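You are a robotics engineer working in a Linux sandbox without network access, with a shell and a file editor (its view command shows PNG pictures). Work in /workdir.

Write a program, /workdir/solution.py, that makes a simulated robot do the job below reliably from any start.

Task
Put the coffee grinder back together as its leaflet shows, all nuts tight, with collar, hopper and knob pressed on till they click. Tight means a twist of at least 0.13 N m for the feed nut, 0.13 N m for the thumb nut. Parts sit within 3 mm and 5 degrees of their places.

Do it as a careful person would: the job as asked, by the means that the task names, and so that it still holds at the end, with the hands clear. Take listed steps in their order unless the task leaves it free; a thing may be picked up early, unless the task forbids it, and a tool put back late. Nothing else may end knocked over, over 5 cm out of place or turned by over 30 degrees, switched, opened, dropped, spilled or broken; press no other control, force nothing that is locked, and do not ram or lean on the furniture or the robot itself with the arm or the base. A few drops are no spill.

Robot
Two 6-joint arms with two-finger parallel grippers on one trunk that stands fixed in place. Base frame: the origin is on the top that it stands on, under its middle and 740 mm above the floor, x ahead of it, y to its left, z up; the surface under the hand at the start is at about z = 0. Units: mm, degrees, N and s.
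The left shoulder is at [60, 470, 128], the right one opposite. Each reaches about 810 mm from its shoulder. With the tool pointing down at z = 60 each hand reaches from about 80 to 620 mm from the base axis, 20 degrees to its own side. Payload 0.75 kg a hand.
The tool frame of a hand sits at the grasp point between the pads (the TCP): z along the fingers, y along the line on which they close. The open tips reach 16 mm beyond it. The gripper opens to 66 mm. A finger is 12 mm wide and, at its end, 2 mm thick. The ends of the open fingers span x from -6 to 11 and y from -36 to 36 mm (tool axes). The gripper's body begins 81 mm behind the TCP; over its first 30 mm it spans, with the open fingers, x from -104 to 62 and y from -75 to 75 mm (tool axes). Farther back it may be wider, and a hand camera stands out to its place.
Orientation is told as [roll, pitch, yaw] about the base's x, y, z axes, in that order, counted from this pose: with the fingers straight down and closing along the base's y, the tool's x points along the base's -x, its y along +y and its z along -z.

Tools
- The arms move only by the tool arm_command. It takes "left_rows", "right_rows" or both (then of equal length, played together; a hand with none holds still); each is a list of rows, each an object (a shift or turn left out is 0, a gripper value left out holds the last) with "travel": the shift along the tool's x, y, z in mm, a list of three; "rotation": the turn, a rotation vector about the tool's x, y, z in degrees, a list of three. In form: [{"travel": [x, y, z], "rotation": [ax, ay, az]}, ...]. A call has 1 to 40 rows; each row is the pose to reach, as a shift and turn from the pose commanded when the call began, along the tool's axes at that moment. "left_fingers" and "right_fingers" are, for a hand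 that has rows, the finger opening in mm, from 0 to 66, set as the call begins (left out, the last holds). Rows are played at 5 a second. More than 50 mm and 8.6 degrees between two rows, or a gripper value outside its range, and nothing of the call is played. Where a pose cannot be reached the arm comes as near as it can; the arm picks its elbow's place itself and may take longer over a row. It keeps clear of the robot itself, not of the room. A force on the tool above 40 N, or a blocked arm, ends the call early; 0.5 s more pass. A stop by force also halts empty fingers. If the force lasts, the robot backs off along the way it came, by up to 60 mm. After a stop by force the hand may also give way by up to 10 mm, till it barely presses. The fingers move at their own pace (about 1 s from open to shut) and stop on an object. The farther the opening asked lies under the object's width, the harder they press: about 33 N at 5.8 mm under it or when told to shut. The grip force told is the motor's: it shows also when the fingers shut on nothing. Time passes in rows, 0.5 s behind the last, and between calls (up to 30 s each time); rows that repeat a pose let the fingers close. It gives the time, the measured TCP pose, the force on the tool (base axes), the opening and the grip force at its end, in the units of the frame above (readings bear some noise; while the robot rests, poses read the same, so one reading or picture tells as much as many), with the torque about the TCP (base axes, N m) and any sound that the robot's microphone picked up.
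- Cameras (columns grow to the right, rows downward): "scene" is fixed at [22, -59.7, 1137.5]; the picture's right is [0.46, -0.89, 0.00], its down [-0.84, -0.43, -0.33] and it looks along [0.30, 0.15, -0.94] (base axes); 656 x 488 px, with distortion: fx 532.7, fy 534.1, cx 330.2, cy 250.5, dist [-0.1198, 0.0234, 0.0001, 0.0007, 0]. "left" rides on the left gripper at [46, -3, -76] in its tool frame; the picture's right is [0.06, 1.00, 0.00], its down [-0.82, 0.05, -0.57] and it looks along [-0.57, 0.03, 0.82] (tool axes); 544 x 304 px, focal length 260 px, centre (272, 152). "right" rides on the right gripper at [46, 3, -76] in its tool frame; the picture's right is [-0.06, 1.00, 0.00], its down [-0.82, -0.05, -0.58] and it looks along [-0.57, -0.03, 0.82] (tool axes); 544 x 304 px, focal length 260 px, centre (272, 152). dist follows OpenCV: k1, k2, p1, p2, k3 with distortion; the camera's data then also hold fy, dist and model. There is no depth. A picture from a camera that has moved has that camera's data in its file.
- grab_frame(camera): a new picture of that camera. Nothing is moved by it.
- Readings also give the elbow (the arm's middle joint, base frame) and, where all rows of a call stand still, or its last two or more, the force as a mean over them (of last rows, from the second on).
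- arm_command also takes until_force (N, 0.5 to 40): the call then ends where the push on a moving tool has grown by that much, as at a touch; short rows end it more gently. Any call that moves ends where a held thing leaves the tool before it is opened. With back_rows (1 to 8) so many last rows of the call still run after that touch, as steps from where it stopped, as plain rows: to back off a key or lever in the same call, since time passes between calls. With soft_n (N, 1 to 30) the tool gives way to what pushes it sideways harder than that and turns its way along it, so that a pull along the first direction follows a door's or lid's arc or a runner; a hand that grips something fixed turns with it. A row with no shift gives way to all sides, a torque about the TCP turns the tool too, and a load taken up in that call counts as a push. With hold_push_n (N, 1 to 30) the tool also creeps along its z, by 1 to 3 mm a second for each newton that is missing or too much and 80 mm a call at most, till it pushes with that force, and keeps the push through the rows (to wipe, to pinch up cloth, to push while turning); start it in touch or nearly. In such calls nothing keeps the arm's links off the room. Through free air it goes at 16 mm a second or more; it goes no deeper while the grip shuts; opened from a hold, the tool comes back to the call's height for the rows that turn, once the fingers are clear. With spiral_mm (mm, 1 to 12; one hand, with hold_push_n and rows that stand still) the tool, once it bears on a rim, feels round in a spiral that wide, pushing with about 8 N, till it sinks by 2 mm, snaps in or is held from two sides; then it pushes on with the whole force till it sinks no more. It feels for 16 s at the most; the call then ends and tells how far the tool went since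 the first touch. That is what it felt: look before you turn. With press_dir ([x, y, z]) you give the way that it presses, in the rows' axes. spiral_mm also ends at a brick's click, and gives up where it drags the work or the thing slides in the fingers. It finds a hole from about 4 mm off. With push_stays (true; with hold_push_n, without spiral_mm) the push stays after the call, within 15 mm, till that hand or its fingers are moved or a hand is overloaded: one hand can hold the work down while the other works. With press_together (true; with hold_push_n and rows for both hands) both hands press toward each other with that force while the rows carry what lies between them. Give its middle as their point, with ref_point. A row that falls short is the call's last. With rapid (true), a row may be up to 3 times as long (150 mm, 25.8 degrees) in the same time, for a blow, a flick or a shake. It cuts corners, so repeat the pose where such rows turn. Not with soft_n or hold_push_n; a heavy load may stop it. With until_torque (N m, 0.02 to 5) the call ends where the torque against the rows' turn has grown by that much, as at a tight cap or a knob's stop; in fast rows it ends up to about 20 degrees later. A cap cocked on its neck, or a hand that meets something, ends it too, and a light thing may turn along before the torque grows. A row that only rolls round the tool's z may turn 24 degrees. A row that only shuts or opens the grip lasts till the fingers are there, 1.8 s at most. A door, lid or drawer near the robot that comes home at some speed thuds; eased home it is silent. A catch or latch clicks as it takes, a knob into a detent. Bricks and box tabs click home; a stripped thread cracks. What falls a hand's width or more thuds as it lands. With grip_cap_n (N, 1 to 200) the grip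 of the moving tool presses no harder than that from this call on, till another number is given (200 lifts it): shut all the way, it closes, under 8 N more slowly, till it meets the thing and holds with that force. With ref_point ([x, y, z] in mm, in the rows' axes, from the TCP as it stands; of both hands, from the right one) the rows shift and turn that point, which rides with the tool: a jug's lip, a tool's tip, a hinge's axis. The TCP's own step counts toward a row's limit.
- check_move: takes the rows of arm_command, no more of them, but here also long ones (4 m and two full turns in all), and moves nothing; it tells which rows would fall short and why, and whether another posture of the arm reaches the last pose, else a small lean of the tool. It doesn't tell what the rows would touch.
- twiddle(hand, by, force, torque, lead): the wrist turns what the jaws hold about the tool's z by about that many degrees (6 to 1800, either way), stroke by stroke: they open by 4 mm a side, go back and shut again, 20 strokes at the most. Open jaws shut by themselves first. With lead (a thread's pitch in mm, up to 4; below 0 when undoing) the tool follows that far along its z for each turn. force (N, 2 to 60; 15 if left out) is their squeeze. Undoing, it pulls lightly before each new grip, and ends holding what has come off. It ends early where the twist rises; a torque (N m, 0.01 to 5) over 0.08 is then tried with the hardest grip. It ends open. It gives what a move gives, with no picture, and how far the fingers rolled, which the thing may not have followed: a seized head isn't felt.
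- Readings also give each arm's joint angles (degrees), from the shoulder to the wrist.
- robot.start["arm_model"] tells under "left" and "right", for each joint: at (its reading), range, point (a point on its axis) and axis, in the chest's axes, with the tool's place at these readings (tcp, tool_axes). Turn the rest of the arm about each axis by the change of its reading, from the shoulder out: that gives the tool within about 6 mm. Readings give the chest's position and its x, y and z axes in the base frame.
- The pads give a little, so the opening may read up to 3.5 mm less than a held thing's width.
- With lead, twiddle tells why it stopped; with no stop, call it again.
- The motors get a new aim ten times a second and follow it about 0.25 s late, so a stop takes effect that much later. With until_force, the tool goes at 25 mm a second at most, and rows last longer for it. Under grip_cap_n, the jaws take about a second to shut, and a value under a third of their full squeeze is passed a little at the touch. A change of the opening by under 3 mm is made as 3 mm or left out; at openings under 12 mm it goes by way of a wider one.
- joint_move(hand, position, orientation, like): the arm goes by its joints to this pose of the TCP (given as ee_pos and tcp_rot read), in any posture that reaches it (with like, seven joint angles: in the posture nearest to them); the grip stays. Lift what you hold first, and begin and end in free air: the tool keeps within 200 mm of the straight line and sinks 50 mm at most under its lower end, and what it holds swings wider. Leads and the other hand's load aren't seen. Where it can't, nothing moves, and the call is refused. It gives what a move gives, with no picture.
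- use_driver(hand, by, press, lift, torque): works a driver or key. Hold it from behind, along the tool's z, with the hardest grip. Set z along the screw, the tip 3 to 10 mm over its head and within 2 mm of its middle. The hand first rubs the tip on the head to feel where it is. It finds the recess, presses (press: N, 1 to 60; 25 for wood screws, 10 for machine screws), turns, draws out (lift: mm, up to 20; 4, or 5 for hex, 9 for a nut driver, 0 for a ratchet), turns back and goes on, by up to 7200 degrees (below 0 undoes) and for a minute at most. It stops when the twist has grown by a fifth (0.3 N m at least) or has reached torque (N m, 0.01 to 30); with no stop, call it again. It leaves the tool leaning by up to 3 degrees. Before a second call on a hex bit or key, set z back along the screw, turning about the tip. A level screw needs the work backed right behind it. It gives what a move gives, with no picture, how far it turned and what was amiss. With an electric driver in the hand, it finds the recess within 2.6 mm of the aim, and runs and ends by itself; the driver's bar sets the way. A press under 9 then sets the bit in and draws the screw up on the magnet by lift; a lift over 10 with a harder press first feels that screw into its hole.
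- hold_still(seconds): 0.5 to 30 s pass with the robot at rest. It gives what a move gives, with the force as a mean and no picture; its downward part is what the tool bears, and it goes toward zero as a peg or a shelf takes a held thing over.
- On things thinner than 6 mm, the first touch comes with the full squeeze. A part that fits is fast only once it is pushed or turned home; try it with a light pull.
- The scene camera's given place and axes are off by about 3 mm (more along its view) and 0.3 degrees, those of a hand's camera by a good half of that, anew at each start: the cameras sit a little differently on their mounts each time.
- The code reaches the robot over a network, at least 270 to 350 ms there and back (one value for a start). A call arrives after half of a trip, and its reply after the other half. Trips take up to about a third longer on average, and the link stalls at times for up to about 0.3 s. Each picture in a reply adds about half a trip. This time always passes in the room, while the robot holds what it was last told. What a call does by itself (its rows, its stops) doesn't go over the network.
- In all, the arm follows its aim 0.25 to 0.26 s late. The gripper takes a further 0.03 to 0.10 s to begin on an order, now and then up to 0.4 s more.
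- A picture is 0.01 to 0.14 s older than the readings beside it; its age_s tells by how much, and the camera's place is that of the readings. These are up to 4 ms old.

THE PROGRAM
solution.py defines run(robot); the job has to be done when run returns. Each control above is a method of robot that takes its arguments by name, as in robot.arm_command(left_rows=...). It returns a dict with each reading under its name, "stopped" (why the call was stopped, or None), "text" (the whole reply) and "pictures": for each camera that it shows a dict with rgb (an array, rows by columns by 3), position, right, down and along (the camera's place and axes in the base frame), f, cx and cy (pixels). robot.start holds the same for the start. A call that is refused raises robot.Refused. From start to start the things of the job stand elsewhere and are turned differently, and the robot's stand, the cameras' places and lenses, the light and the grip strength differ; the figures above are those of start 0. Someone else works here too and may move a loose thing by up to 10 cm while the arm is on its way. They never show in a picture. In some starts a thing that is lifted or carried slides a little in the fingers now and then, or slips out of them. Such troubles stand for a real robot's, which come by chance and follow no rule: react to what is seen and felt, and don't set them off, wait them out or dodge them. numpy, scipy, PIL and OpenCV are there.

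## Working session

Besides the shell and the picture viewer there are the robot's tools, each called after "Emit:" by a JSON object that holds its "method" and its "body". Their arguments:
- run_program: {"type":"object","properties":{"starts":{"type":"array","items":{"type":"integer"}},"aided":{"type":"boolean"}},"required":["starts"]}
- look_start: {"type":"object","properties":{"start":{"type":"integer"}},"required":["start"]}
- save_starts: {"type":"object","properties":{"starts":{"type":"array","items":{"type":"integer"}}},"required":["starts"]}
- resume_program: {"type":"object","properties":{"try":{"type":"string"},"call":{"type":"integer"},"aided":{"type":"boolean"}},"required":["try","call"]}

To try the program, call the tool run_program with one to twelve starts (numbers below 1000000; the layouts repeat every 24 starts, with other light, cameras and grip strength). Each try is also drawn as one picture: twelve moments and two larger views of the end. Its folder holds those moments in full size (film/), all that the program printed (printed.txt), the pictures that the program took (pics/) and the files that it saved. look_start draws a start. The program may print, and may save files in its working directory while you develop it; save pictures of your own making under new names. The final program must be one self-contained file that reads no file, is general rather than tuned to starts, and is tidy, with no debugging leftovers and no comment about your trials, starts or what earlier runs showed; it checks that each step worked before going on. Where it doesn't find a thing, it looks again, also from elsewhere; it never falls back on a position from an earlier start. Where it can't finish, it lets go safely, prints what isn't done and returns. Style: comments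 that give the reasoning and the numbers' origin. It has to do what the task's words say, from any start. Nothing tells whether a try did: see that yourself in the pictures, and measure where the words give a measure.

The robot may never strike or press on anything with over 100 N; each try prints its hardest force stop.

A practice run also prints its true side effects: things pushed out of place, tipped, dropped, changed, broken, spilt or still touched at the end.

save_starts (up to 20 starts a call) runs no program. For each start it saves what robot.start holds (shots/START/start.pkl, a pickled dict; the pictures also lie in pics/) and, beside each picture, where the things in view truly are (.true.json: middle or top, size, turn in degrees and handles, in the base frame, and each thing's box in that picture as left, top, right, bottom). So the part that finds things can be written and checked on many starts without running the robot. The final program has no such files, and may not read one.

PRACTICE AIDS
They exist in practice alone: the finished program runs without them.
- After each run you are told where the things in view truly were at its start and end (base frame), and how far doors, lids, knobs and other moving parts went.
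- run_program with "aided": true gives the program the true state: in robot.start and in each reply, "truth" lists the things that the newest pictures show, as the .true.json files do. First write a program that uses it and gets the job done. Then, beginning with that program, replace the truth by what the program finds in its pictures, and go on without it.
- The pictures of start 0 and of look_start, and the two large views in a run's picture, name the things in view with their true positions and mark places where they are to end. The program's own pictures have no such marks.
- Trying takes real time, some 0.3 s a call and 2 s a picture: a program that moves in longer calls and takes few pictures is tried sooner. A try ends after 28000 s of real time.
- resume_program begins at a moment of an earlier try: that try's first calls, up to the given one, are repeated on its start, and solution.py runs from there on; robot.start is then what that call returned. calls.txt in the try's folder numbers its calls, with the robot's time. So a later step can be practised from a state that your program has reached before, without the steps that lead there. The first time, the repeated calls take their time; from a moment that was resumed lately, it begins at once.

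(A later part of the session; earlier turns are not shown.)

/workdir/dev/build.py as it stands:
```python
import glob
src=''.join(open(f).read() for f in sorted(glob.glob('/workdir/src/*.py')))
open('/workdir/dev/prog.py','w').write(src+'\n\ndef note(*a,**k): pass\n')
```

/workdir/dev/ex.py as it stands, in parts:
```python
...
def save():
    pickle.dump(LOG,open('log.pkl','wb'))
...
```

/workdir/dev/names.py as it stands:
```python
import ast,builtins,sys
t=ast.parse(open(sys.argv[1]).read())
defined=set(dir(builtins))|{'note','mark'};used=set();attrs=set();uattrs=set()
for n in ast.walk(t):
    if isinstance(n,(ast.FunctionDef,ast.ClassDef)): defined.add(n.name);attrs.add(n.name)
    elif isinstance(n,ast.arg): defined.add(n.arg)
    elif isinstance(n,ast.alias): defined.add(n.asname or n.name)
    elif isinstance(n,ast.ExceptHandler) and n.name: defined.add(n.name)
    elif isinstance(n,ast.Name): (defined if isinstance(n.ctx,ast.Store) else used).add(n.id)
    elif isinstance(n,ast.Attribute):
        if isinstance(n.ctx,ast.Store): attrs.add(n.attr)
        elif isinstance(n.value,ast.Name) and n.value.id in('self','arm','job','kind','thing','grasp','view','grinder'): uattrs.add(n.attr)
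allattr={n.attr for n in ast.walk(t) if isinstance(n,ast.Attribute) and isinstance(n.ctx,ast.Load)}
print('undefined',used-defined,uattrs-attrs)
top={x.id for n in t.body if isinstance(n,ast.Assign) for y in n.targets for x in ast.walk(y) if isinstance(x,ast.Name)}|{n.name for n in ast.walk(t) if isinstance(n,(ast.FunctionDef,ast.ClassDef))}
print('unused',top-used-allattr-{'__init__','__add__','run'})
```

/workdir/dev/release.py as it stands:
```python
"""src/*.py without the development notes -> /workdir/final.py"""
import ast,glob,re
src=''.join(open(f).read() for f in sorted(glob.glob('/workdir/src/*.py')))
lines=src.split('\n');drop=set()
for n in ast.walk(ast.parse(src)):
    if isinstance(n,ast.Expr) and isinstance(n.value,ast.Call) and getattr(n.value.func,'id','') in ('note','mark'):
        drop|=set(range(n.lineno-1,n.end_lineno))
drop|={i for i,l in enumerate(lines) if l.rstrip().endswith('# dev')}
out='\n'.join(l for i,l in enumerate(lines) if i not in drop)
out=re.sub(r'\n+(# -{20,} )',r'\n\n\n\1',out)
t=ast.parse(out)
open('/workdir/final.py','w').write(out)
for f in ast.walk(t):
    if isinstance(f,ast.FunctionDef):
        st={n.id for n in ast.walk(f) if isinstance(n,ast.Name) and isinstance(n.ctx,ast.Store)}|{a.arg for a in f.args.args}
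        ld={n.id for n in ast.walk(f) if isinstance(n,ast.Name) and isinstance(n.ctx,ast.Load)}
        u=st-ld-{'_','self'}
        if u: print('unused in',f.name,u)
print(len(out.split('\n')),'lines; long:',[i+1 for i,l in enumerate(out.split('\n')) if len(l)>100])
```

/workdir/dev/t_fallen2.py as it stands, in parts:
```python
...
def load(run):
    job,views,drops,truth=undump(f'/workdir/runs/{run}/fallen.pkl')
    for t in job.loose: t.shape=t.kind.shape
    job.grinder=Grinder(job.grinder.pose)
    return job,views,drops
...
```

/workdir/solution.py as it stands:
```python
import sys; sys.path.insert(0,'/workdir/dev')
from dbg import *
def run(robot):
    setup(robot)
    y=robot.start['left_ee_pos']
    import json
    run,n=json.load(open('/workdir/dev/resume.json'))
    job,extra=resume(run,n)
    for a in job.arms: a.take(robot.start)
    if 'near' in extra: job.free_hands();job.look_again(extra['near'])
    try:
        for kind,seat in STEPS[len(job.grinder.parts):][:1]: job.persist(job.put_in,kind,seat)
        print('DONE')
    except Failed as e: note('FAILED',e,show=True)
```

```bash
cd /workdir; cut -c1-170 runs/047_start43/log.txt | head -60; cat dev/t_plan2.py; python -c "
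import pickle;print(pickle.load(open('/tmp/layouts.pkl','rb')))"
```

```text
925 stage hopper right -0.54 51.14 65 60 [120.0 140.0 0.0] 0
929 locate hopper 0.46 0.55 [-1.1 -0.3 0.9] 0.88 TRUE [-187.9 -95.7 -2.7] tilt 0
935 shut 59.20 60 [6.3 0.3 1.8]
936 hold hopper 0.35 [-1.0 0.4 0.7] [-0.1 0.1 0.2] 59.20  TRUE [-188.0 -96.6 -2.5] tilt 0
940 held hopper 0.49 59.20 TRUE [47.2 -150.2 -23.4] tilt 0
942 lower [-2.0 -0.3 1.8] [-4.9 -14.2 5.1]
943 lower [-2.3 0.8 1.5] [-3.0 -9.0 6.7]
946 fetch hopper left 9.89 9.89 270 0 9.95 -45.86
950 locate hopper 0.71 0.73 [0.2 1.5 0.5] 1.33 TRUE [55.1 -147.3 3.7] tilt 0
955 shut 59.20 60 [-0.1 0.4 -0.1]
956 hold hopper 0.64 [0.0 -0.8 -0.2] [0.3 -0.3 0.0] 59.20  TRUE [54.1 -147.1 3.5] tilt 0
957 MARK fetched
959 held hopper 0.58 59.20 TRUE [-2.3 -0.2 -55.7] tilt 0
959 grinder 0.62 [1.2 -0.9 0.2] -0.28 0.64
966 over [0.2 1.3 15.6] [-0.1 -0.2 0.3]
967 lower [0.6 1.0 7.3] [14.6 -12.5 8.1]
968 lower [-0.9 1.1 6.1] [9.2 -7.4 11.3]
969 lower [-0.8 0.7 1.4] [13.4 -12.2 9.1]
970 lower [-1.7 1.2 1.5] [11.9 -8.7 13.1]
970 rests hopper 1.49 False
970 MARK touch
971 press 14 -0.29 [8.5 -6.4 14.6] False [-0.0 0.0 0.1 -0.0 -0.3 0.1]
972 press 18 -0.29 [5.1 -4.0 15.7] False [-0.0 -0.1 0.2 -0.0 -0.4 0.1]
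973 press 22 -0.39 [-4.2 4.5 11.7] False [0.0 -0.1 0.3 -0.1 -0.4 0.1]
974 press 26 -1.40 [7.1 -5.1 30.6] True [0.1 -0.0 0.3 -0.1 -0.4 0.1]
979 grinder 0.66 [-1.2 1.3 -0.4] 0.68 0.65
979 inspect hopper 0.66 0.68 1.55 [-0.7 0.2 0.5] 0.35 TRUE [-3.4 -1.8 -31.6] tilt 0
979 MARK seated
from dbg import *
import glob
offline()
job,_=resume('032_start7',551)
for s in map(int,sys.argv[1:]):
    d=json.load(open(glob.glob(f'/workdir/shots/{s}/pics/*scene*.true.json')[0]))
    d=d if isinstance(d,list) else d.get('things',d)
    o=[o for o in d if 'base' in o['name']][0]
    yaw=o['yaw']-90;t=np.array(o['centre'],float)-33*level(yaw)
    job.grinder=Grinder(upright(*t[:2],0,yaw));job.loose=[];t0=time.time();out=[s,t[:2].round(),int(wrap(yaw)),int(farthest_stud(job.grinder.pose))]
    for a in job.arms: a.carry(None)
    if farthest_stud(job.grinder.pose)>EASY_REACH:
        tool,shift,sw,bl=job.plan_slide();job.grinder.pose=shifted(job.grinder.pose,shift);out+=[shift[:2].round()]
    for kind,seat in STEPS:
      if kind in (HOPPER,GUARD,LID,BRUSH,KNOB,SPOUT,CUP):
        o=kind.name.split()[-1][:4]+':'
        for arm in job.arms if seat[0,3]>50 else job.arms[:1]:
            solids=job.solids();goal=job.grinder.pose@seat;res=[]
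            for lean in (0,12,-12,24,-24,36,-36,45,54):
                g=Grasp(Thing(kind,resting(kind,(330,400))),0,lean,kind.grip_height,kind.grip_width)
                m,sp=best_spin(arm,goal,g.hold,range(0,360,10),functools.partial(way_in,kind,job.grinder),solids,min(66,g.width+4))
                res.append((m-.1*abs(lean),m,lean))
            r=max(res);o+=(f'{r[1]:.0f}/{r[2]}' if r[1]>-99 else 'X')+'|'
        out.append(o[:-1].ljust(16 if seat[0,3]>50 else 9))
      job.grinder.add(Thing(kind,seat))
    print(*out,flush=True)
{19: ('046_start43', 64), 18: ('046_start42', 64), 11: ('046_start35', 64), 8: ('046_start32', 64), 7: ('046_start31', 64), 6: ('046_start30', 64), 5: ('046_start29', 64), 4: ('046_start28', 64), 3: ('046_start27', 64), 2: ('046_start26', 64), 0: ('046_start24', 64), 17: ('044_start17', 64), 1: ('044_start1', 64), 9: ('041_start9', 64), 16: ('041_start16', 64), 15: ('041_start15', 64), 14: ('041_start14', 64), 13: ('041_start13', 64), 12: ('041_start12', 64), 10: ('041_start10', 64)}
```

View /workdir/runs/047_start43/film.png

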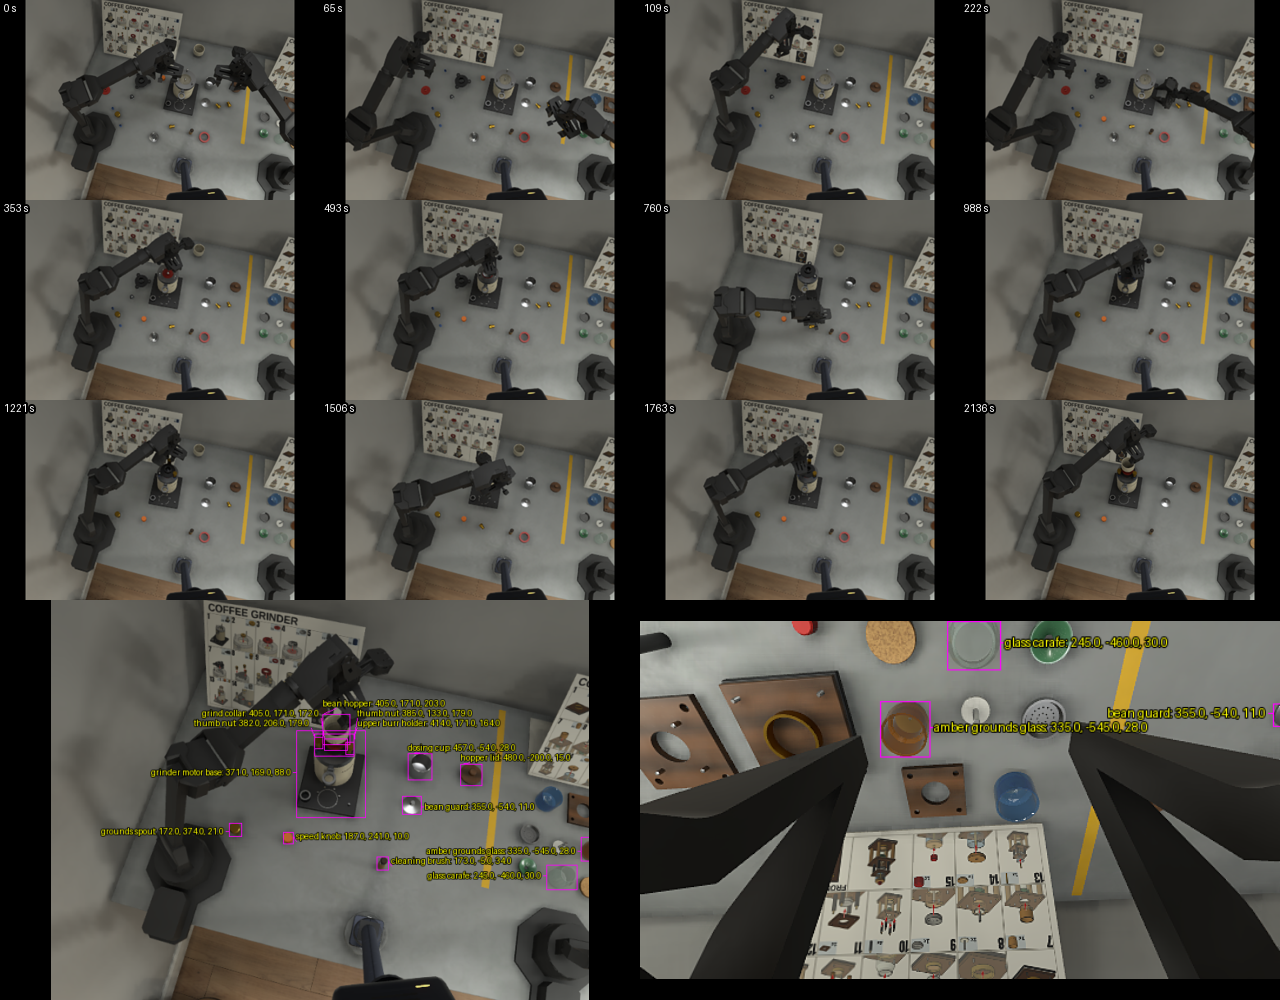

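```bash
cd /workdir; python dev/build.py; python dev/names.py dev/prog.py; python dev/release.py; cp final.py solution.py; wc -l solution.py; grep -n "note(\|mark(\|open(\|truth\|pickle" solution.py; awk 'length>100' solution.py | wc -l; python -c "import solution"; rm -rf /tmp/src_bak4; cp -r src /tmp/src_bak4; cp solution.py /tmp/solution_v2.py; df -h /workdir | tail -1
```

```text
undefined set() {'CELL'}
unused set()
2440 lines; long: []
2439 solution.py
0
/dev/vda        252G  8.9G   73G  11% /
```

Emit:
{"method": "run_program", "body": {"starts": [20,21,22,23,67,25]}}

```text
start 20: the program ran to its end; ended at 2132 s after 975 calls; force stops 0; side effects: none; picture: runs/048_start20/film.png
truly, at the start (base frame, mm): grinder motor base middle [405.0, 54.0, 88.0], turned 2.0 degrees; thrust washer middle [35.0, 230.0, 4.0], turned 143.0 degrees; burr carrier middle [233.0, 259.0, 6.0], turned 148.0 degrees; lower burr middle [422.0, 417.0, 4.0], turned -155.0 degrees; die spring middle [314.0, 389.0, 8.0], turned -39.0 degrees; die spring middle [334.0, 203.0, 8.0], turned 82.0 degrees; die spring middle [271.0, 149.0, 8.0], turned 45.0 degrees; upper burr holder middle [415.0, 226.0, 17.0], turned 92.0 degrees; bean guard middle [154.0, -101.0, 11.0], turned -81.0 degrees; hopper lid middle [590.0, -97.0, 15.0], turned 27.0 degrees; grounds spout middle [562.0, 116.0, 21.0], turned 22.0 degrees; cleaning brush middle [538.0, 38.0, 34.0], turned -118.0 degrees; dosing cup middle [190.0, 2.0, 28.0], turned 105.0 degrees; feed nut middle [238.0, 189.0, 13.0], turned 26.0 degrees; thumb nut middle [417.0, -154.0, 10.0], turned 121.0 degrees; thumb nut middle [326.0, -150.0, 10.0], turned -96.0 degrees
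truly, at the end (base frame, mm): grinder motor base middle [391.0, 131.0, 88.0], turned 3.0 degrees; lower burr middle [388.0, 165.0, 141.0], turned 177.0 degrees; die spring middle [426.0, 146.0, 150.0], turned -64.0 degrees; die spring middle [354.0, 142.0, 150.0], turned 138.0 degrees; upper burr holder middle [382.0, 161.0, 164.0], turned 123.0 degrees; hopper lid middle [388.0, 166.0, 242.0], turned 111.0 degrees; grounds spout middle [393.0, 87.0, 116.0], turned 64.0 degrees; cleaning brush middle [337.0, 64.0, 48.0], turned -144.0 degrees; dosing cup middle [396.0, 73.0, 42.0], turned -134.0 degrees; thumb nut middle [387.0, 207.0, 179.0], turned -22.0 degrees; thumb nut middle [426.0, 146.0, 179.0], turned -61.0 degrees; thumb nut middle [354.0, 142.0, 179.0], turned -115.0 degrees; grind collar middle [389.0, 165.0, 172.0], turned -102.0 degrees; bean hopper middle [389.0, 165.0, 203.0], turned 66.0 degrees; speed knob middle [452.0, 70.0, 24.0], turned -145.0 degrees; glass carafe middle [245.0, -460.0, 30.0], turned -90.0 degrees
The grinder is put together.

start 21: the program ran to its end; ended at 2235 s after 1026 calls; force stops 0; side effects: none; picture: runs/048_start21/film.png
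truly, at the start (base frame, mm): grinder motor base middle [356.0, 80.0, 88.0], turned -90.0 degrees; thrust washer middle [527.0, 114.0, 4.0], turned -15.0 degrees; burr carrier middle [434.0, 504.0, 6.0], turned 170.0 degrees; lower burr middle [190.0, 256.0, 4.0], turned 45.0 degrees; die spring middle [442.0, 238.0, 8.0], turned 87.0 degrees; upper burr holder middle [418.0, 324.0, 17.0], turned -73.0 degrees; bean guard middle [421.0, -57.0, 11.0], turned -6.0 degrees; hopper lid middle [180.0, 104.0, 15.0], turned -2.0 degrees; grounds spout middle [316.0, 204.0, 21.0], turned -180.0 degrees; cleaning brush middle [164.0, 32.0, 34.0], turned 139.0 degrees; dosing cup middle [91.0, -142.0, 28.0], turned -148.0 degrees; feed nut middle [328.0, 343.0, 13.0], turned 75.0 degrees; thumb nut middle [109.0, 16.0, 10.0], turned -44.0 degrees; thumb nut middle [526.0, -216.0, 10.0], turned 13.0 degrees; thumb nut middle [375.0, -272.0, 10.0], turned 150.0 degrees; grind collar middle [195.0, -52.0, 7.0], turned 7.0 degrees
truly, at the end (base frame, mm): grinder motor base middle [349.0, 132.0, 88.0], turned -85.0 degrees; burr carrier middle [382.0, 135.0, 139.0], turned 132.0 degrees; lower burr middle [382.0, 135.0, 141.0], turned 110.0 degrees; die spring middle [364.0, 97.0, 150.0], turned -55.0 degrees; upper burr holder middle [390.0, 136.0, 164.0], turned -85.0 degrees; hopper lid middle [381.0, 136.0, 242.0], turned 135.0 degrees; grounds spout middle [304.0, 128.0, 116.0], turned 29.0 degrees; cleaning brush middle [279.0, 184.0, 48.0], turned 143.0 degrees; dosing cup middle [293.0, 126.0, 42.0], turned -86.0 degrees; thumb nut middle [365.0, 97.0, 179.0], turned -138.0 degrees; thumb nut middle [358.0, 169.0, 179.0], turned -31.0 degrees; grind collar middle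 [382.0, 135.0, 172.0], turned 12.0 degrees; bean hopper middle [382.0, 135.0, 203.0], turned 85.0 degrees; speed knob middle [290.0, 69.0, 24.0], turned -99.0 degrees; glass carafe middle [245.0, -460.0, 30.0], turned -90.0 degrees; amber grounds glass middle [335.0, -545.0, 28.0], turned -90.0 degrees
Looking again: the spout is not where it was.
The grinder is put together.

start 22: the program ran to its end; ended at 2083 s after 956 calls; force stops 0; side effects: none; picture: runs/048_start22/film.png
truly, at the start (base frame, mm): grinder motor base middle [356.0, 180.0, 88.0], turned -90.0 degrees; thrust washer middle [51.0, 307.0, 4.0], turned 34.0 degrees; burr carrier middle [169.0, 214.0, 6.0], turned -81.0 degrees; lower burr middle [192.0, 507.0, 4.0], turned 30.0 degrees; die spring middle [450.0, 416.0, 8.0], turned -46.0 degrees; upper burr holder middle [356.0, 391.0, 17.0], turned -67.0 degrees; bean guard middle [264.0, -82.0, 11.0], turned 160.0 degrees; hopper lid middle [406.0, -109.0, 15.0], turned -30.0 degrees; grounds spout middle [580.0, 197.0, 21.0], turned 68.0 degrees; cleaning brush middle [496.0, 161.0, 34.0], turned 124.0 degrees; dosing cup middle [532.0, 85.0, 28.0], turned -6.0 degrees; feed nut middle [310.0, 584.0, 13.0], turned -25.0 degrees; thumb nut middle [437.0, 30.0, 10.0], turned -25.0 degrees; thumb nut middle [216.0, 320.0, 10.0], turned -22.0 degrees; thumb nut middle [104.0, 30.0, 10.0], turned -91.0 degrees; grind collar middle [282.0, 17.0, 7.0], turned 68.0 degrees
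truly, at the end (base frame, mm): grinder motor base middle [356.0, 180.0, 88.0], turned -90.0 degrees; die spring middle [370.0, 217.0, 150.0], turned 77.0 degrees; upper burr holder middle [398.0, 180.0, 164.0], turned -89.0 degrees; hopper lid middle [390.0, 180.0, 242.0], turned -11.0 degrees; grounds spout middle [312.0, 180.0, 116.0], turned 158.0 degrees; cleaning brush middle [293.0, 238.0, 48.0], turned 175.0 degrees; dosing cup middle [300.0, 181.0, 42.0], turned 136.0 degrees; feed nut middle [390.0, 180.0, 158.0], turned -104.0 degrees; thumb nut middle [369.0, 216.0, 179.0], turned 36.0 degrees; thumb nut middle [369.0, 144.0, 179.0], turned 15.0 degrees; grind collar middle [390.0, 180.0, 172.0], turned 130.0 degrees; bean hopper middle [390.0, 180.0, 203.0], turned 173.0 degrees; speed knob middle [292.0, 122.0, 24.0], turned -138.0 degrees; amber grounds glass middle [335.0, -445.0, 28.0], turned -90.0 degrees; cork coaster middle [240.0, -450.0, 4.0], turned -90.0 degrees; glass carafe middle [245.0, -360.0, 30.0], turned -90.0 degrees
Looking again: the upper burr holder is not where it was.
The grinder is put together.

start 23: the program ran to its end; ended at 2262 s after 1050 calls; force stops 0; side effects: none; picture: runs/048_start23/film.png
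truly, at the start (base frame, mm): grinder motor base middle [356.0, 80.0, 88.0], turned -90.0 degrees; thrust washer middle [179.0, 38.0, 4.0], turned 103.0 degrees; burr carrier middle [81.0, 332.0, 6.0], turned -97.0 degrees; lower burr middle [321.0, 229.0, 4.0], turned 28.0 degrees; die spring middle [461.0, 278.0, 8.0], turned -59.0 degrees; die spring middle [342.0, 454.0, 8.0], turned 176.0 degrees; upper burr holder middle [341.0, 342.0, 17.0], turned -37.0 degrees; bean guard middle [504.0, -194.0, 11.0], turned -27.0 degrees; hopper lid middle [637.0, -12.0, 15.0], turned -12.0 degrees; grounds spout middle [308.0, 514.0, 21.0], turned 21.0 degrees; cleaning brush middle [447.0, -37.0, 34.0], turned -101.0 degrees; dosing cup middle [326.0, -256.0, 28.0], turned 76.0 degrees; feed nut middle [260.0, -49.0, 13.0], turned -24.0 degrees; thumb nut middle [182.0, 172.0, 10.0], turned 90.0 degrees; thumb nut middle [197.0, -117.0, 10.0], turned -147.0 degrees; thumb nut middle [251.0, 188.0, 10.0], turned -177.0 degrees
truly, at the end (base frame, mm): grinder motor base middle [343.0, 134.0, 88.0], turned -81.0 degrees; burr carrier middle [377.0, 140.0, 139.0], turned -28.0 degrees; lower burr middle [378.0, 140.0, 141.0], turned 77.0 degrees; die spring middle [351.0, 173.0, 150.0], turned -63.0 degrees; upper burr holder middle [385.0, 141.0, 164.0], turned -81.0 degrees; hopper lid middle [376.0, 140.0, 242.0], turned 128.0 degrees; grounds spout middle [300.0, 128.0, 116.0], turned -150.0 degrees; cleaning brush middle [271.0, 182.0, 48.0], turned -95.0 degrees; dosing cup middle [288.0, 127.0, 42.0], turned -122.0 degrees; feed nut middle [377.0, 140.0, 158.0], turned -6.0 degrees; thumb nut middle [351.0, 172.0, 179.0], turned -3.0 degrees; thumb nut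 middle [362.0, 100.0, 179.0], turned -135.0 degrees; grind collar middle [377.0, 140.0, 172.0], turned 50.0 degrees; bean hopper middle [377.0, 140.0, 203.0], turned 72.0 degrees; speed knob middle [289.0, 67.0, 24.0], turned 63.0 degrees; glass carafe middle [245.0, -460.0, 30.0], turned -90.0 degrees
Looking again: the bean guard is not where it was.
The grinder is put together.

start 67: the program ran to its end; ended at 2167 s after 1025 calls; force stops 0; side effects: none; picture: runs/048_start67/film.png
truly, at the start (base frame, mm): grinder motor base middle [356.0, 80.0, 88.0], turned -90.0 degrees; thrust washer middle [492.0, 94.0, 4.0], turned 140.0 degrees; burr carrier middle [296.0, 489.0, 6.0], turned -180.0 degrees; lower burr middle [109.0, 167.0, 4.0], turned -155.0 degrees; die spring middle [434.0, 418.0, 8.0], turned -46.0 degrees; upper burr holder middle [396.0, 315.0, 17.0], turned -49.0 degrees; bean guard middle [355.0, -54.0, 11.0], turned 165.0 degrees; hopper lid middle [480.0, -200.0, 15.0], turned 93.0 degrees; grounds spout middle [172.0, 374.0, 21.0], turned -4.0 degrees; cleaning brush middle [173.0, -5.0, 34.0], turned 165.0 degrees; dosing cup middle [457.0, -54.0, 28.0], turned -12.0 degrees; feed nut middle [290.0, 336.0, 13.0], turned -76.0 degrees; thumb nut middle [183.0, 93.0, 10.0], turned -69.0 degrees; thumb nut middle [348.0, -120.0, 10.0], turned 57.0 degrees; thumb nut middle [370.0, -176.0, 10.0], turned 31.0 degrees; grind collar middle [167.0, -77.0, 7.0], turned 148.0 degrees
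truly, at the end (base frame, mm): grinder motor base middle [370.0, 168.0, 88.0], turned -86.0 degrees; lower burr middle [404.0, 171.0, 141.0], turned -64.0 degrees; die spring middle [380.0, 205.0, 150.0], turned -54.0 degrees; upper burr holder middle [412.0, 171.0, 164.0], turned -86.0 degrees; hopper lid middle [403.0, 171.0, 242.0], turned 157.0 degrees; grounds spout middle [326.0, 165.0, 116.0], turned -131.0 degrees; cleaning brush middle [302.0, 222.0, 48.0], turned 171.0 degrees; dosing cup middle [315.0, 163.0, 42.0], turned 78.0 degrees; feed nut middle [404.0, 170.0, 158.0], turned -103.0 degrees; thumb nut middle [385.0, 132.0, 179.0], turned 45.0 degrees; thumb nut middle [380.0, 205.0, 179.0], turned -17.0 degrees; grind collar middle [403.0, 170.0, 172.0], turned -45.0 degrees; bean hopper middle [403.0, 170.0, 203.0], turned 49.0 degrees; speed knob middle [310.0, 106.0, 24.0], turned 160.0 degrees; glass carafe middle [245.0, -460.0, 30.0], turned -90.0 degrees; amber grounds glass middle [335.0, -545.0, 28.0], turned -90.0 degrees
Looking again: the bean guard is not where it was.
The grinder is put together.

start 25: the program ran to its end; ended at 2210 s after 1039 calls; force stops 0; side effects: none; picture: runs/048_start25/film.png
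truly, at the start (base frame, mm): grinder motor base middle [362.0, 25.0, 88.0], turned -90.0 degrees; thrust washer middle [438.0, 158.0, 4.0], turned -94.0 degrees; burr carrier middle [204.0, 302.0, 6.0], turned 45.0 degrees; lower burr middle [373.0, 432.0, 4.0], turned -110.0 degrees; die spring middle [574.0, 37.0, 8.0], turned -72.0 degrees; die spring middle [434.0, 403.0, 8.0], turned 42.0 degrees; upper burr holder middle [434.0, 307.0, 17.0], turned -119.0 degrees; bean guard middle [524.0, -88.0, 11.0], turned -50.0 degrees; hopper lid middle [193.0, -117.0, 15.0], turned 89.0 degrees; grounds spout middle [280.0, 281.0, 21.0], turned 46.0 degrees; cleaning brush middle [271.0, 134.0, 34.0], turned 80.0 degrees; dosing cup middle [420.0, -190.0, 28.0], turned -76.0 degrees; feed nut middle [319.0, 226.0, 13.0], turned 53.0 degrees; thumb nut middle [266.0, 205.0, 10.0], turned 137.0 degrees; thumb nut middle [197.0, -183.0, 10.0], turned 92.0 degrees; thumb nut middle [155.0, -15.0, 10.0], turned 35.0 degrees
truly, at the end (base frame, mm): grinder motor base middle [311.0, 87.0, 88.0], turned -86.0 degrees; burr carrier middle [345.0, 90.0, 139.0], turned 50.0 degrees; lower burr middle [345.0, 90.0, 141.0], turned -106.0 degrees; die spring middle [327.0, 52.0, 150.0], turned 98.0 degrees; upper burr holder middle [341.0, 82.0, 164.0], turned 154.0 degrees; hopper lid middle [344.0, 90.0, 242.0], turned 116.0 degrees; grounds spout middle [267.0, 84.0, 116.0], turned -82.0 degrees; cleaning brush middle [243.0, 139.0, 48.0], turned 105.0 degrees; dosing cup middle [256.0, 82.0, 42.0], turned 9.0 degrees; thumb nut middle [327.0, 51.0, 179.0], turned -140.0 degrees; thumb nut middle [321.0, 124.0, 179.0], turned 40.0 degrees; grind collar middle [345.0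, 90.0, 172.0], turned 38.0 degrees; bean hopper middle [345.0, 90.0, 203.0], turned 8.0 degrees; speed knob middle [252.0, 24.0, 24.0], turned -148.0 degrees; glass carafe middle [245.0, -460.0, 30.0], turned -90.0 degrees; amber grounds glass middle [335.0, -545.0, 28.0], turned -90.0 degrees
The grinder is put together.
```

```bash
cd /workdir; cmp solution.py final.py && echo same; ls runs/048_start20 runs/048_start20/film; for s in 20 21 22 23 67 25; do echo "== $s"; cat runs/048_start$s/printed.txt; grep -c "^heard" runs/048_start$s/replies.txt; grep "^heard" runs/048_start$s/replies.txt | sort | uniq -c; done
```

```text
same
runs/048_start20:
calls.txt
film
film.png
pics
printed.txt
solution.py

runs/048_start20/film:
00_0s.png
01_66s.png
02_111s.png
03_225s.png
04_368s.png
05_502s.png
06_773s.png
07_1003s.png
08_1237s.png
09_1530s.png
10_1791s.png
11_2132s.png
== 20
The grinder is put together.
== 21
Looking again: the spout is not where it was.
The grinder is put together.
== 22
Looking again: the upper burr holder is not where it was.
The grinder is put together.
== 23
Looking again: the bean guard is not where it was.
The grinder is put together.
== 67
Looking again: the bean guard is not where it was.
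The grinder is put together.
== 25
The grinder is put together.grep: runs/048_start20/replies.txt: No such file or directory
grep: runs/048_start20/replies.txt: No such file or directory
grep: runs/048_start21/replies.txt: No such file or directory
grep: runs/048_start21/replies.txt: No such file or directory
grep: runs/048_start22/replies.txt: No such file or directory
grep: runs/048_start22/replies.txt: No such file or directory
grep: runs/048_start23/replies.txt: No such file or directory
grep: runs/048_start23/replies.txt: No such file or directory
grep: runs/048_start67/replies.txt: No such file or directory
grep: runs/048_start67/replies.txt: No such file or directory
grep: runs/048_start25/replies.txt: No such file or directory
grep: runs/048_start25/replies.txt: No such file or directory
```

View /workdir/runs/048_start20/film.png

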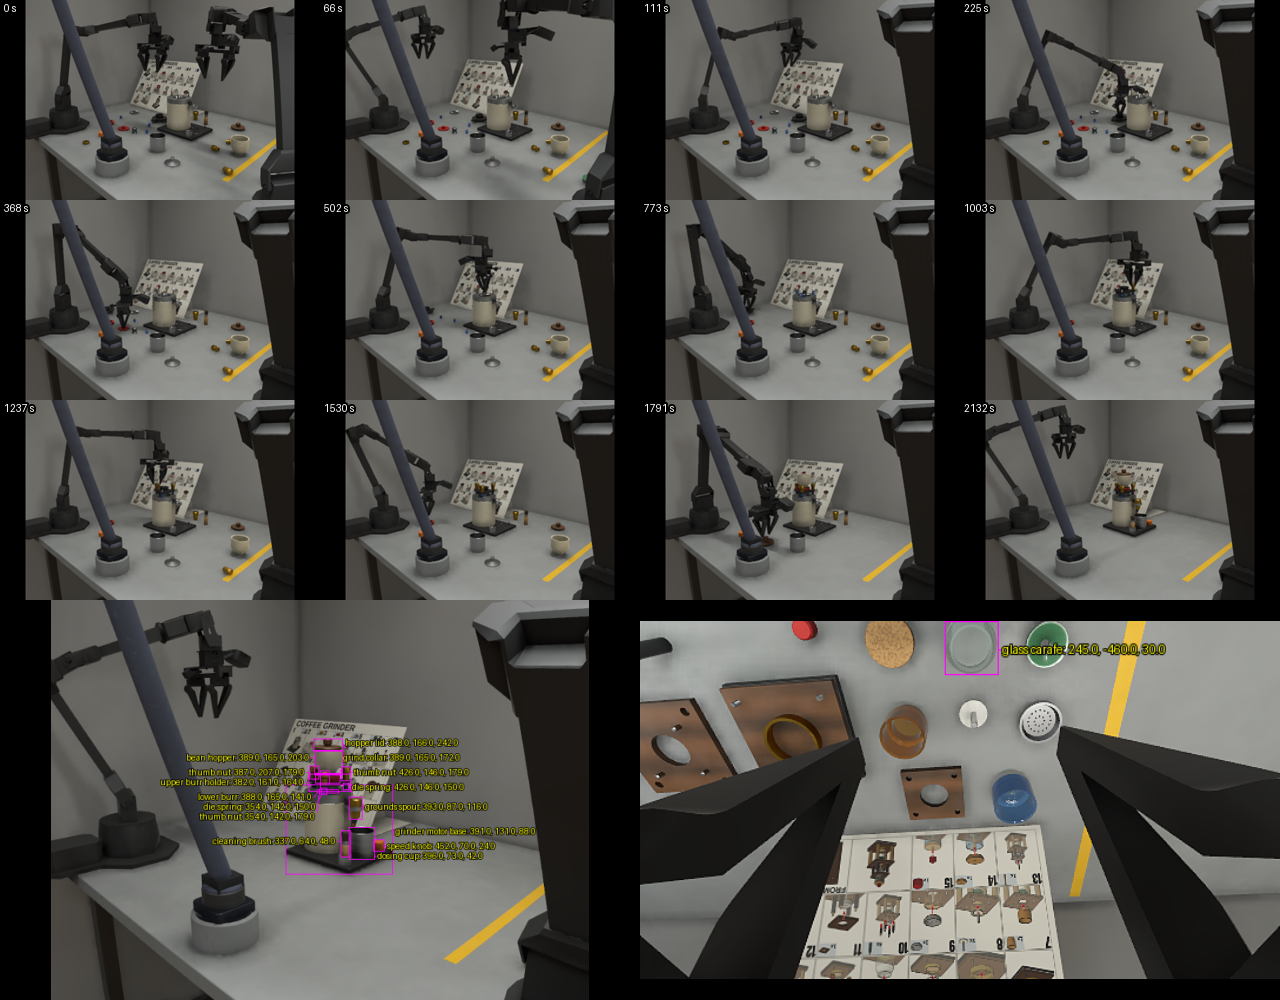

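Emit:
{"method": "run_program", "body": {"starts": [34,36,37,38,39,40]}}

```text
start 34: the program ran to its end; ended at 2413 s after 1162 calls; force stops 1, the hardest at 40 N; side effects: none; picture: runs/049_start34/film.png
truly, at the start (base frame, mm): grinder motor base middle [370.0, 82.0, 88.0], turned -92.0 degrees; thrust washer middle [89.0, 125.0, 4.0], turned -34.0 degrees; burr carrier middle [287.0, 502.0, 6.0], turned -13.0 degrees; lower burr middle [204.0, 111.0, 4.0], turned 19.0 degrees; die spring middle [437.0, 228.0, 8.0], turned -140.0 degrees; die spring middle [385.0, 197.0, 8.0], turned 24.0 degrees; die spring middle [205.0, 165.0, 8.0], turned 149.0 degrees; upper burr holder middle [406.0, 325.0, 17.0], turned -56.0 degrees; bean guard middle [275.0, -217.0, 11.0], turned 124.0 degrees; hopper lid middle [563.0, -64.0, 15.0], turned 143.0 degrees; grounds spout middle [176.0, 337.0, 21.0], turned 23.0 degrees; cleaning brush middle [320.0, -79.0, 34.0], turned 49.0 degrees; dosing cup middle [457.0, -102.0, 28.0], turned 30.0 degrees; feed nut middle [524.0, 127.0, 13.0], turned -116.0 degrees; thumb nut middle [325.0, -26.0, 10.0], turned 8.0 degrees; thumb nut middle [226.0, 219.0, 10.0], turned 21.0 degrees
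truly, at the end (base frame, mm): grinder motor base middle [358.0, 145.0, 88.0], turned -84.0 degrees; burr carrier middle [391.0, 149.0, 139.0], turned -70.0 degrees; lower burr middle [392.0, 148.0, 141.0], turned 84.0 degrees; die spring middle [367.0, 183.0, 150.0], turned -67.0 degrees; die spring middle [374.0, 110.0, 150.0], turned 158.0 degrees; upper burr holder middle [400.0, 149.0, 164.0], turned -85.0 degrees; hopper lid middle [391.0, 148.0, 242.0], turned -150.0 degrees; grounds spout middle [314.0, 140.0, 116.0], turned -102.0 degrees; cleaning brush middle [288.0, 196.0, 48.0], turned 36.0 degrees; dosing cup middle [301.0, 140.0, 42.0], turned 96.0 degrees; thumb nut middle [433.0, 153.0, 179.0], turned -19.0 degrees; thumb nut middle [374.0, 110.0, 179.0], turned 36.0 degrees; thumb nut middle [367.0, 183.0, 179.0], turned -116.0 degrees; grind collar middle [391.0, 148.0, 172.0], turned 134.0 degrees; bean hopper middle [391.0, 148.0, 203.0], turned -54.0 degrees; speed knob middle [300.0, 81.0, 24.0], turned -90.0 degrees
Looking again: stopped in row 5 (left hand): the force on the tool passed its limit at 40 N (the readings are from after the stop); the commanded pose is now the measured one.
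Looking again: the knob has slipped too far in the fingers.
The grinder is put together.

start 36: the program ran to its end; ended at 1865 s after 886 calls; force stops 0; side effects: none; picture: runs/049_start36/film.png
truly, at the start (base frame, mm): grinder motor base middle [372.0, 203.0, 88.0], turned -91.0 degrees; thrust washer middle [158.0, 149.0, 4.0], turned -165.0 degrees; burr carrier middle [88.0, 276.0, 6.0], turned -2.0 degrees; lower burr middle [269.0, 353.0, 4.0], turned 7.0 degrees; die spring middle [390.0, 319.0, 8.0], turned 19.0 degrees; die spring middle [470.0, 95.0, 8.0], turned 168.0 degrees; die spring middle [332.0, 368.0, 8.0], turned -109.0 degrees; upper burr holder middle [433.0, 463.0, 17.0], turned -42.0 degrees; bean guard middle [306.0, -131.0, 11.0], turned -174.0 degrees; hopper lid middle [506.0, -73.0, 15.0], turned 87.0 degrees; grounds spout middle [128.0, 199.0, 21.0], turned 122.0 degrees; cleaning brush middle [533.0, 100.0, 34.0], turned -114.0 degrees; dosing cup middle [92.0, 36.0, 28.0], turned -173.0 degrees; feed nut middle [387.0, 613.0, 13.0], turned -111.0 degrees; thumb nut middle [214.0, 120.0, 10.0], turned 39.0 degrees; thumb nut middle [377.0, -78.0, 10.0], turned 58.0 degrees
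truly, at the end (base frame, mm): grinder motor base middle [372.0, 204.0, 88.0], turned -91.0 degrees; lower burr middle [406.0, 203.0, 141.0], turned 36.0 degrees; die spring middle [386.0, 240.0, 150.0], turned -70.0 degrees; upper burr holder middle [414.0, 203.0, 164.0], turned -91.0 degrees; hopper lid middle [406.0, 203.0, 242.0], turned 157.0 degrees; grounds spout middle [328.0, 204.0, 116.0], turned 28.0 degrees; cleaning brush middle [309.0, 262.0, 48.0], turned -66.0 degrees; dosing cup middle [317.0, 206.0, 42.0], turned 85.0 degrees; feed nut middle [406.0, 203.0, 158.0], turned 179.0 degrees; thumb nut middle [385.0, 240.0, 179.0], turned 5.0 degrees; thumb nut middle [384.0, 167.0, 179.0], turned 28.0 degrees; grind collar middle [406.0, 203.0, 172.0], turned 44.0 degrees; bean hopper middle [406.0, 203.0, 203.0], turned -33.0 degrees; speed knob middle [307.0, 147.0, 24.0], turned 33.0 degrees; amber grounds glass middle [335.0, -445.0, 28.0], turned -90.0 degrees; cork coaster middle [240.0, -450.0, 4.0], turned -90.0 degrees
The grinder is put together.

start 37: the program ran to its end; ended at 2177 s after 1033 calls; force stops 0; side effects: none; picture: runs/049_start37/film.png
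truly, at the start (base frame, mm): grinder motor base middle [349.0, 58.0, 88.0], turned -96.0 degrees; thrust washer middle [492.0, 1.0, 4.0], turned -95.0 degrees; burr carrier middle [282.0, 509.0, 6.0], turned -63.0 degrees; lower burr middle [384.0, 345.0, 4.0], turned -179.0 degrees; upper burr holder middle [427.0, 502.0, 17.0], turned 15.0 degrees; bean guard middle [565.0, -151.0, 11.0], turned -135.0 degrees; hopper lid middle [375.0, -223.0, 15.0], turned -67.0 degrees; grounds spout middle [109.0, 346.0, 21.0], turned 148.0 degrees; cleaning brush middle [183.0, 9.0, 34.0], turned 92.0 degrees; dosing cup middle [113.0, -60.0, 28.0], turned 22.0 degrees; feed nut middle [350.0, 216.0, 13.0], turned -24.0 degrees; thumb nut middle [103.0, 199.0, 10.0], turned 165.0 degrees; thumb nut middle [224.0, -181.0, 10.0], turned -115.0 degrees; thumb nut middle [148.0, -271.0, 10.0], turned 74.0 degrees; grind collar middle [268.0, 287.0, 7.0], turned 112.0 degrees; bean hopper middle [444.0, -104.0, 30.0], turned -137.0 degrees
truly, at the end (base frame, mm): grinder motor base middle [320.0, 107.0, 88.0], turned -94.0 degrees; burr carrier middle [354.0, 104.0, 139.0], turned -125.0 degrees; lower burr middle [354.0, 104.0, 141.0], turned -174.0 degrees; die spring middle [331.0, 69.0, 150.0], turned -170.0 degrees; upper burr holder middle [363.0, 104.0, 164.0], turned -95.0 degrees; hopper lid middle [355.0, 105.0, 242.0], turned 131.0 degrees; grounds spout middle [276.0, 110.0, 116.0], turned 33.0 degrees; cleaning brush middle [261.0, 170.0, 48.0], turned 89.0 degrees; dosing cup middle [266.0, 111.0, 42.0], turned 106.0 degrees; feed nut middle [354.0, 104.0, 158.0], turned -132.0 degrees; thumb nut middle [331.0, 70.0, 179.0], turned 67.0 degrees; thumb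 nut middle [336.0, 142.0, 179.0], turned -19.0 degrees; grind collar middle [355.0, 104.0, 172.0], turned 157.0 degrees; bean hopper middle [355.0, 104.0, 203.0], turned -179.0 degrees; speed knob middle [252.0, 54.0, 24.0], turned 105.0 degrees; glass carafe middle [245.0, -460.0, 30.0], turned -90.0 degrees
The grinder is put together.

start 38: the program ran to its end; ended at 3060 s after 1362 calls; force stops 0; side effects: none; picture: runs/049_start38/film.png
truly, at the start (base frame, mm): grinder motor base middle [389.0, 84.0, 88.0], turned -87.0 degrees; thrust washer middle [338.0, 201.0, 4.0], turned -120.0 degrees; burr carrier middle [254.0, 256.0, 6.0], turned -124.0 degrees; lower burr middle [248.0, 469.0, 4.0], turned 70.0 degrees; die spring middle [441.0, 201.0, 8.0], turned 5.0 degrees; die spring middle [379.0, 264.0, 8.0], turned 2.0 degrees; upper burr holder middle [461.0, 285.0, 17.0], turned 88.0 degrees; bean guard middle [123.0, 42.0, 11.0], turned 139.0 degrees; hopper lid middle [581.0, -62.0, 15.0], turned -29.0 degrees; grounds spout middle [581.0, 89.0, 21.0], turned 24.0 degrees; dosing cup middle [292.0, -91.0, 28.0], turned 140.0 degrees; feed nut middle [220.0, -53.0, 13.0], turned -77.0 degrees; thumb nut middle [245.0, 6.0, 10.0], turned -73.0 degrees; thumb nut middle [375.0, -88.0, 10.0], turned -82.0 degrees; thumb nut middle [241.0, 134.0, 10.0], turned 123.0 degrees; grind collar middle [103.0, -78.0, 7.0], turned 116.0 degrees
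truly, at the end (base frame, mm): grinder motor base middle [365.0, 152.0, 88.0], turned -84.0 degrees; burr carrier middle [398.0, 156.0, 139.0], turned -111.0 degrees; lower burr middle [398.0, 157.0, 141.0], turned 77.0 degrees; die spring middle [381.0, 118.0, 150.0], turned -80.0 degrees; upper burr holder middle [393.0, 162.0, 164.0], turned 36.0 degrees; hopper lid middle [397.0, 156.0, 242.0], turned 36.0 degrees; grounds spout middle [321.0, 147.0, 116.0], turned -130.0 degrees; cleaning brush middle [295.0, 203.0, 48.0], turned 31.0 degrees; dosing cup middle [310.0, 145.0, 42.0], turned 176.0 degrees; thumb nut middle [374.0, 190.0, 179.0], turned 33.0 degrees; thumb nut middle [382.0, 118.0, 179.0], turned 37.0 degrees; grind collar middle [398.0, 155.0, 172.0], turned 122.0 degrees; bean hopper middle [398.0, 155.0, 203.0], turned 163.0 degrees; speed knob middle [307.0, 88.0, 24.0], turned 79.0 degrees; glass carafe middle [245.0, -460.0, 30.0], turned -90.0 degrees; amber grounds glass middle [335.0, -545.0, 28.0], turned -90.0 degrees
Looking again: the thrust washer is not where it was.
Looking again: stopped in row 7 (left hand): the held thing left the tool; the commanded pose is now the measured one.
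Looking again: stopped in row 6 (left hand): the held thing left the tool; the commanded pose is now the measured one.
Looking again: stopped in row 5 (left hand): the held thing left the tool; the commanded pose is now the measured one.
The grinder is put together.

start 39: the program ran to its end; ended at 2142 s after 1004 calls; force stops 0; side effects: none; picture: runs/049_start39/film.png
truly, at the start (base frame, mm): grinder motor base middle [348.0, 74.0, 88.0], turned -88.0 degrees; thrust washer middle [484.0, 123.0, 4.0], turned 51.0 degrees; burr carrier middle [339.0, 456.0, 6.0], turned -4.0 degrees; lower burr middle [101.0, 298.0, 4.0], turned 165.0 degrees; die spring middle [410.0, 344.0, 8.0], turned -96.0 degrees; die spring middle [248.0, 341.0, 8.0], turned 11.0 degrees; upper burr holder middle [386.0, 255.0, 17.0], turned 93.0 degrees; bean guard middle [106.0, -151.0, 11.0], turned -59.0 degrees; hopper lid middle [480.0, -163.0, 15.0], turned -109.0 degrees; grounds spout middle [136.0, 139.0, 21.0], turned 18.0 degrees; cleaning brush middle [283.0, -45.0, 34.0], turned -10.0 degrees; dosing cup middle [339.0, -157.0, 28.0], turned -58.0 degrees; feed nut middle [140.0, 77.0, 13.0], turned -101.0 degrees; thumb nut middle [507.0, -75.0, 10.0], turned 120.0 degrees; thumb nut middle [410.0, -304.0, 10.0], turned 68.0 degrees; thumb nut middle [130.0, -33.0, 10.0], turned -9.0 degrees
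truly, at the end (base frame, mm): grinder motor base middle [338.0, 117.0, 88.0], turned -81.0 degrees; die spring middle [344.0, 156.0, 150.0], turned -149.0 degrees; upper burr holder middle [366.0, 129.0, 164.0], turned 39.0 degrees; hopper lid middle [371.0, 123.0, 242.0], turned 40.0 degrees; grounds spout middle [294.0, 111.0, 116.0], turned -73.0 degrees; cleaning brush middle [266.0, 165.0, 48.0], turned -21.0 degrees; dosing cup middle [282.0, 110.0, 42.0], turned 59.0 degrees; feed nut middle [371.0, 122.0, 158.0], turned -83.0 degrees; thumb nut middle [345.0, 155.0, 179.0], turned -132.0 degrees; thumb nut middle [356.0, 83.0, 179.0], turned -113.0 degrees; grind collar middle [371.0, 122.0, 172.0], turned -107.0 degrees; bean hopper middle [371.0, 122.0, 203.0], turned -32.0 degrees; speed knob middle [283.0, 50.0, 24.0], turned 57.0 degrees; glass carafe middle [245.0, -510.0, 30.0], turned -90.0 degrees; carafe collar middle [255.0, -425.0, 8.0], turned -90.0 degrees; filter disc middle [330.0, -510.0, 22.0], turned -90.0 degrees
The grinder is put together.

start 40: the program ran to its end; ended at 2592 s after 1149 calls; force stops 1, the hardest at 40 N; side effects: none; picture: runs/049_start40/film.png
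truly, at the start (base frame, mm): grinder motor base middle [335.0, 92.0, 88.0], turned -99.0 degrees; thrust washer middle [268.0, 499.0, 4.0], turned -88.0 degrees; burr carrier middle [152.0, 192.0, 6.0], turned -87.0 degrees; lower burr middle [322.0, 310.0, 4.0], turned -82.0 degrees; die spring middle [371.0, -59.0, 8.0], turned 64.0 degrees; die spring middle [494.0, 17.0, 8.0], turned -153.0 degrees; upper burr holder middle [425.0, 366.0, 17.0], turned 98.0 degrees; bean guard middle [112.0, 53.0, 11.0], turned -96.0 degrees; hopper lid middle [570.0, -102.0, 15.0], turned 75.0 degrees; grounds spout middle [268.0, 422.0, 21.0], turned 107.0 degrees; cleaning brush middle [270.0, -42.0, 34.0], turned -15.0 degrees; dosing cup middle [373.0, -263.0, 28.0], turned 5.0 degrees; feed nut middle [122.0, 128.0, 13.0], turned 176.0 degrees; thumb nut middle [137.0, -172.0, 10.0], turned 172.0 degrees; thumb nut middle [416.0, -94.0, 10.0], turned -94.0 degrees; thumb nut middle [246.0, 216.0, 10.0], turned 48.0 degrees
truly, at the end (base frame, mm): grinder motor base middle [323.0, 130.0, 88.0], turned -94.0 degrees; burr carrier middle [357.0, 127.0, 139.0], turned -62.0 degrees; lower burr middle [357.0, 128.0, 141.0], turned -57.0 degrees; die spring middle [339.0, 166.0, 150.0], turned -113.0 degrees; upper burr holder middle [353.0, 135.0, 164.0], turned 25.0 degrees; hopper lid middle [356.0, 129.0, 242.0], turned 141.0 degrees; grounds spout middle [279.0, 134.0, 116.0], turned -49.0 degrees; cleaning brush middle [264.0, 193.0, 48.0], turned -19.0 degrees; dosing cup middle [268.0, 135.0, 42.0], turned 143.0 degrees; feed nut middle [357.0, 127.0, 158.0], turned -169.0 degrees; thumb nut middle [339.0, 165.0, 179.0], turned 21.0 degrees; thumb nut middle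 [333.0, 93.0, 179.0], turned -56.0 degrees; grind collar middle [356.0, 128.0, 172.0], turned -50.0 degrees; bean hopper middle [356.0, 128.0, 203.0], turned 10.0 degrees; speed knob middle [254.0, 77.0, 24.0], turned 94.0 degrees; glass carafe middle [245.0, -460.0, 30.0], turned -90.0 degrees
Looking again: the thrust washer is not where it was.
Looking again: stopped in row 3 (left hand): the force on the tool passed its limit at 40 N (the readings are from after the stop); the commanded pose is now the measured one.
The grinder is put together.
```

```bash
cd /workdir; cmp solution.py final.py && echo same; python - <<'E'
from PIL import Image, ImageDraw
import glob
runs=[f'048_start{s}' for s in (20,21,22,23,67,25)]+[f'049_start{s}' for s in (34,36,37,38,39,40)]
for half in (0,1):
    M=Image.new('RGB',(3*600,2*446))
    for k,r in enumerate(runs[6*half:6*half+6]):
        f=sorted(glob.glob(f'runs/{r}/film/*.png'))[-1];im=Image.open(f).convert('RGB');print(r,f,im.size,len(glob.glob(f'runs/{r}/pics/*.png')))
        im=im.resize((600,446));ImageDraw.Draw(im).text((5,5),r,fill=(255,255,0));M.paste(im,(600*(k%3),446*(k//3)))
    M.save(f'/tmp/ends{half}.png')
E
head -5 runs/049_start34/calls.txt; grep -v "arm_command$\|grab_frame$" runs/049_start34/calls.txt | head
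```

```text
same
048_start20 runs/048_start20/film/11_2132s.png (640, 400) 176
048_start21 runs/048_start21/film/11_2235s.png (640, 400) 201
048_start22 runs/048_start22/film/11_2083s.png (640, 400) 200
048_start23 runs/048_start23/film/11_2262s.png (640, 400) 214
048_start67 runs/048_start67/film/11_2167s.png (640, 400) 206
048_start25 runs/048_start25/film/11_2210s.png (640, 400) 182
049_start34 runs/049_start34/film/11_2413s.png (640, 400) 244
049_start36 runs/049_start36/film/11_1865s.png (640, 400) 166
049_start37 runs/049_start37/film/11_2177s.png (640, 400) 173
049_start38 runs/049_start38/film/11_3060s.png (640, 400) 344
049_start39 runs/049_start39/film/11_2142s.png (640, 400) 168
049_start40 runs/049_start40/film/11_2592s.png (640, 400) 242
1 3.7 s arm_command
2 10.2 s arm_command
3 10.5 s grab_frame
4 14.1 s arm_command
5 14.4 s grab_frame
```

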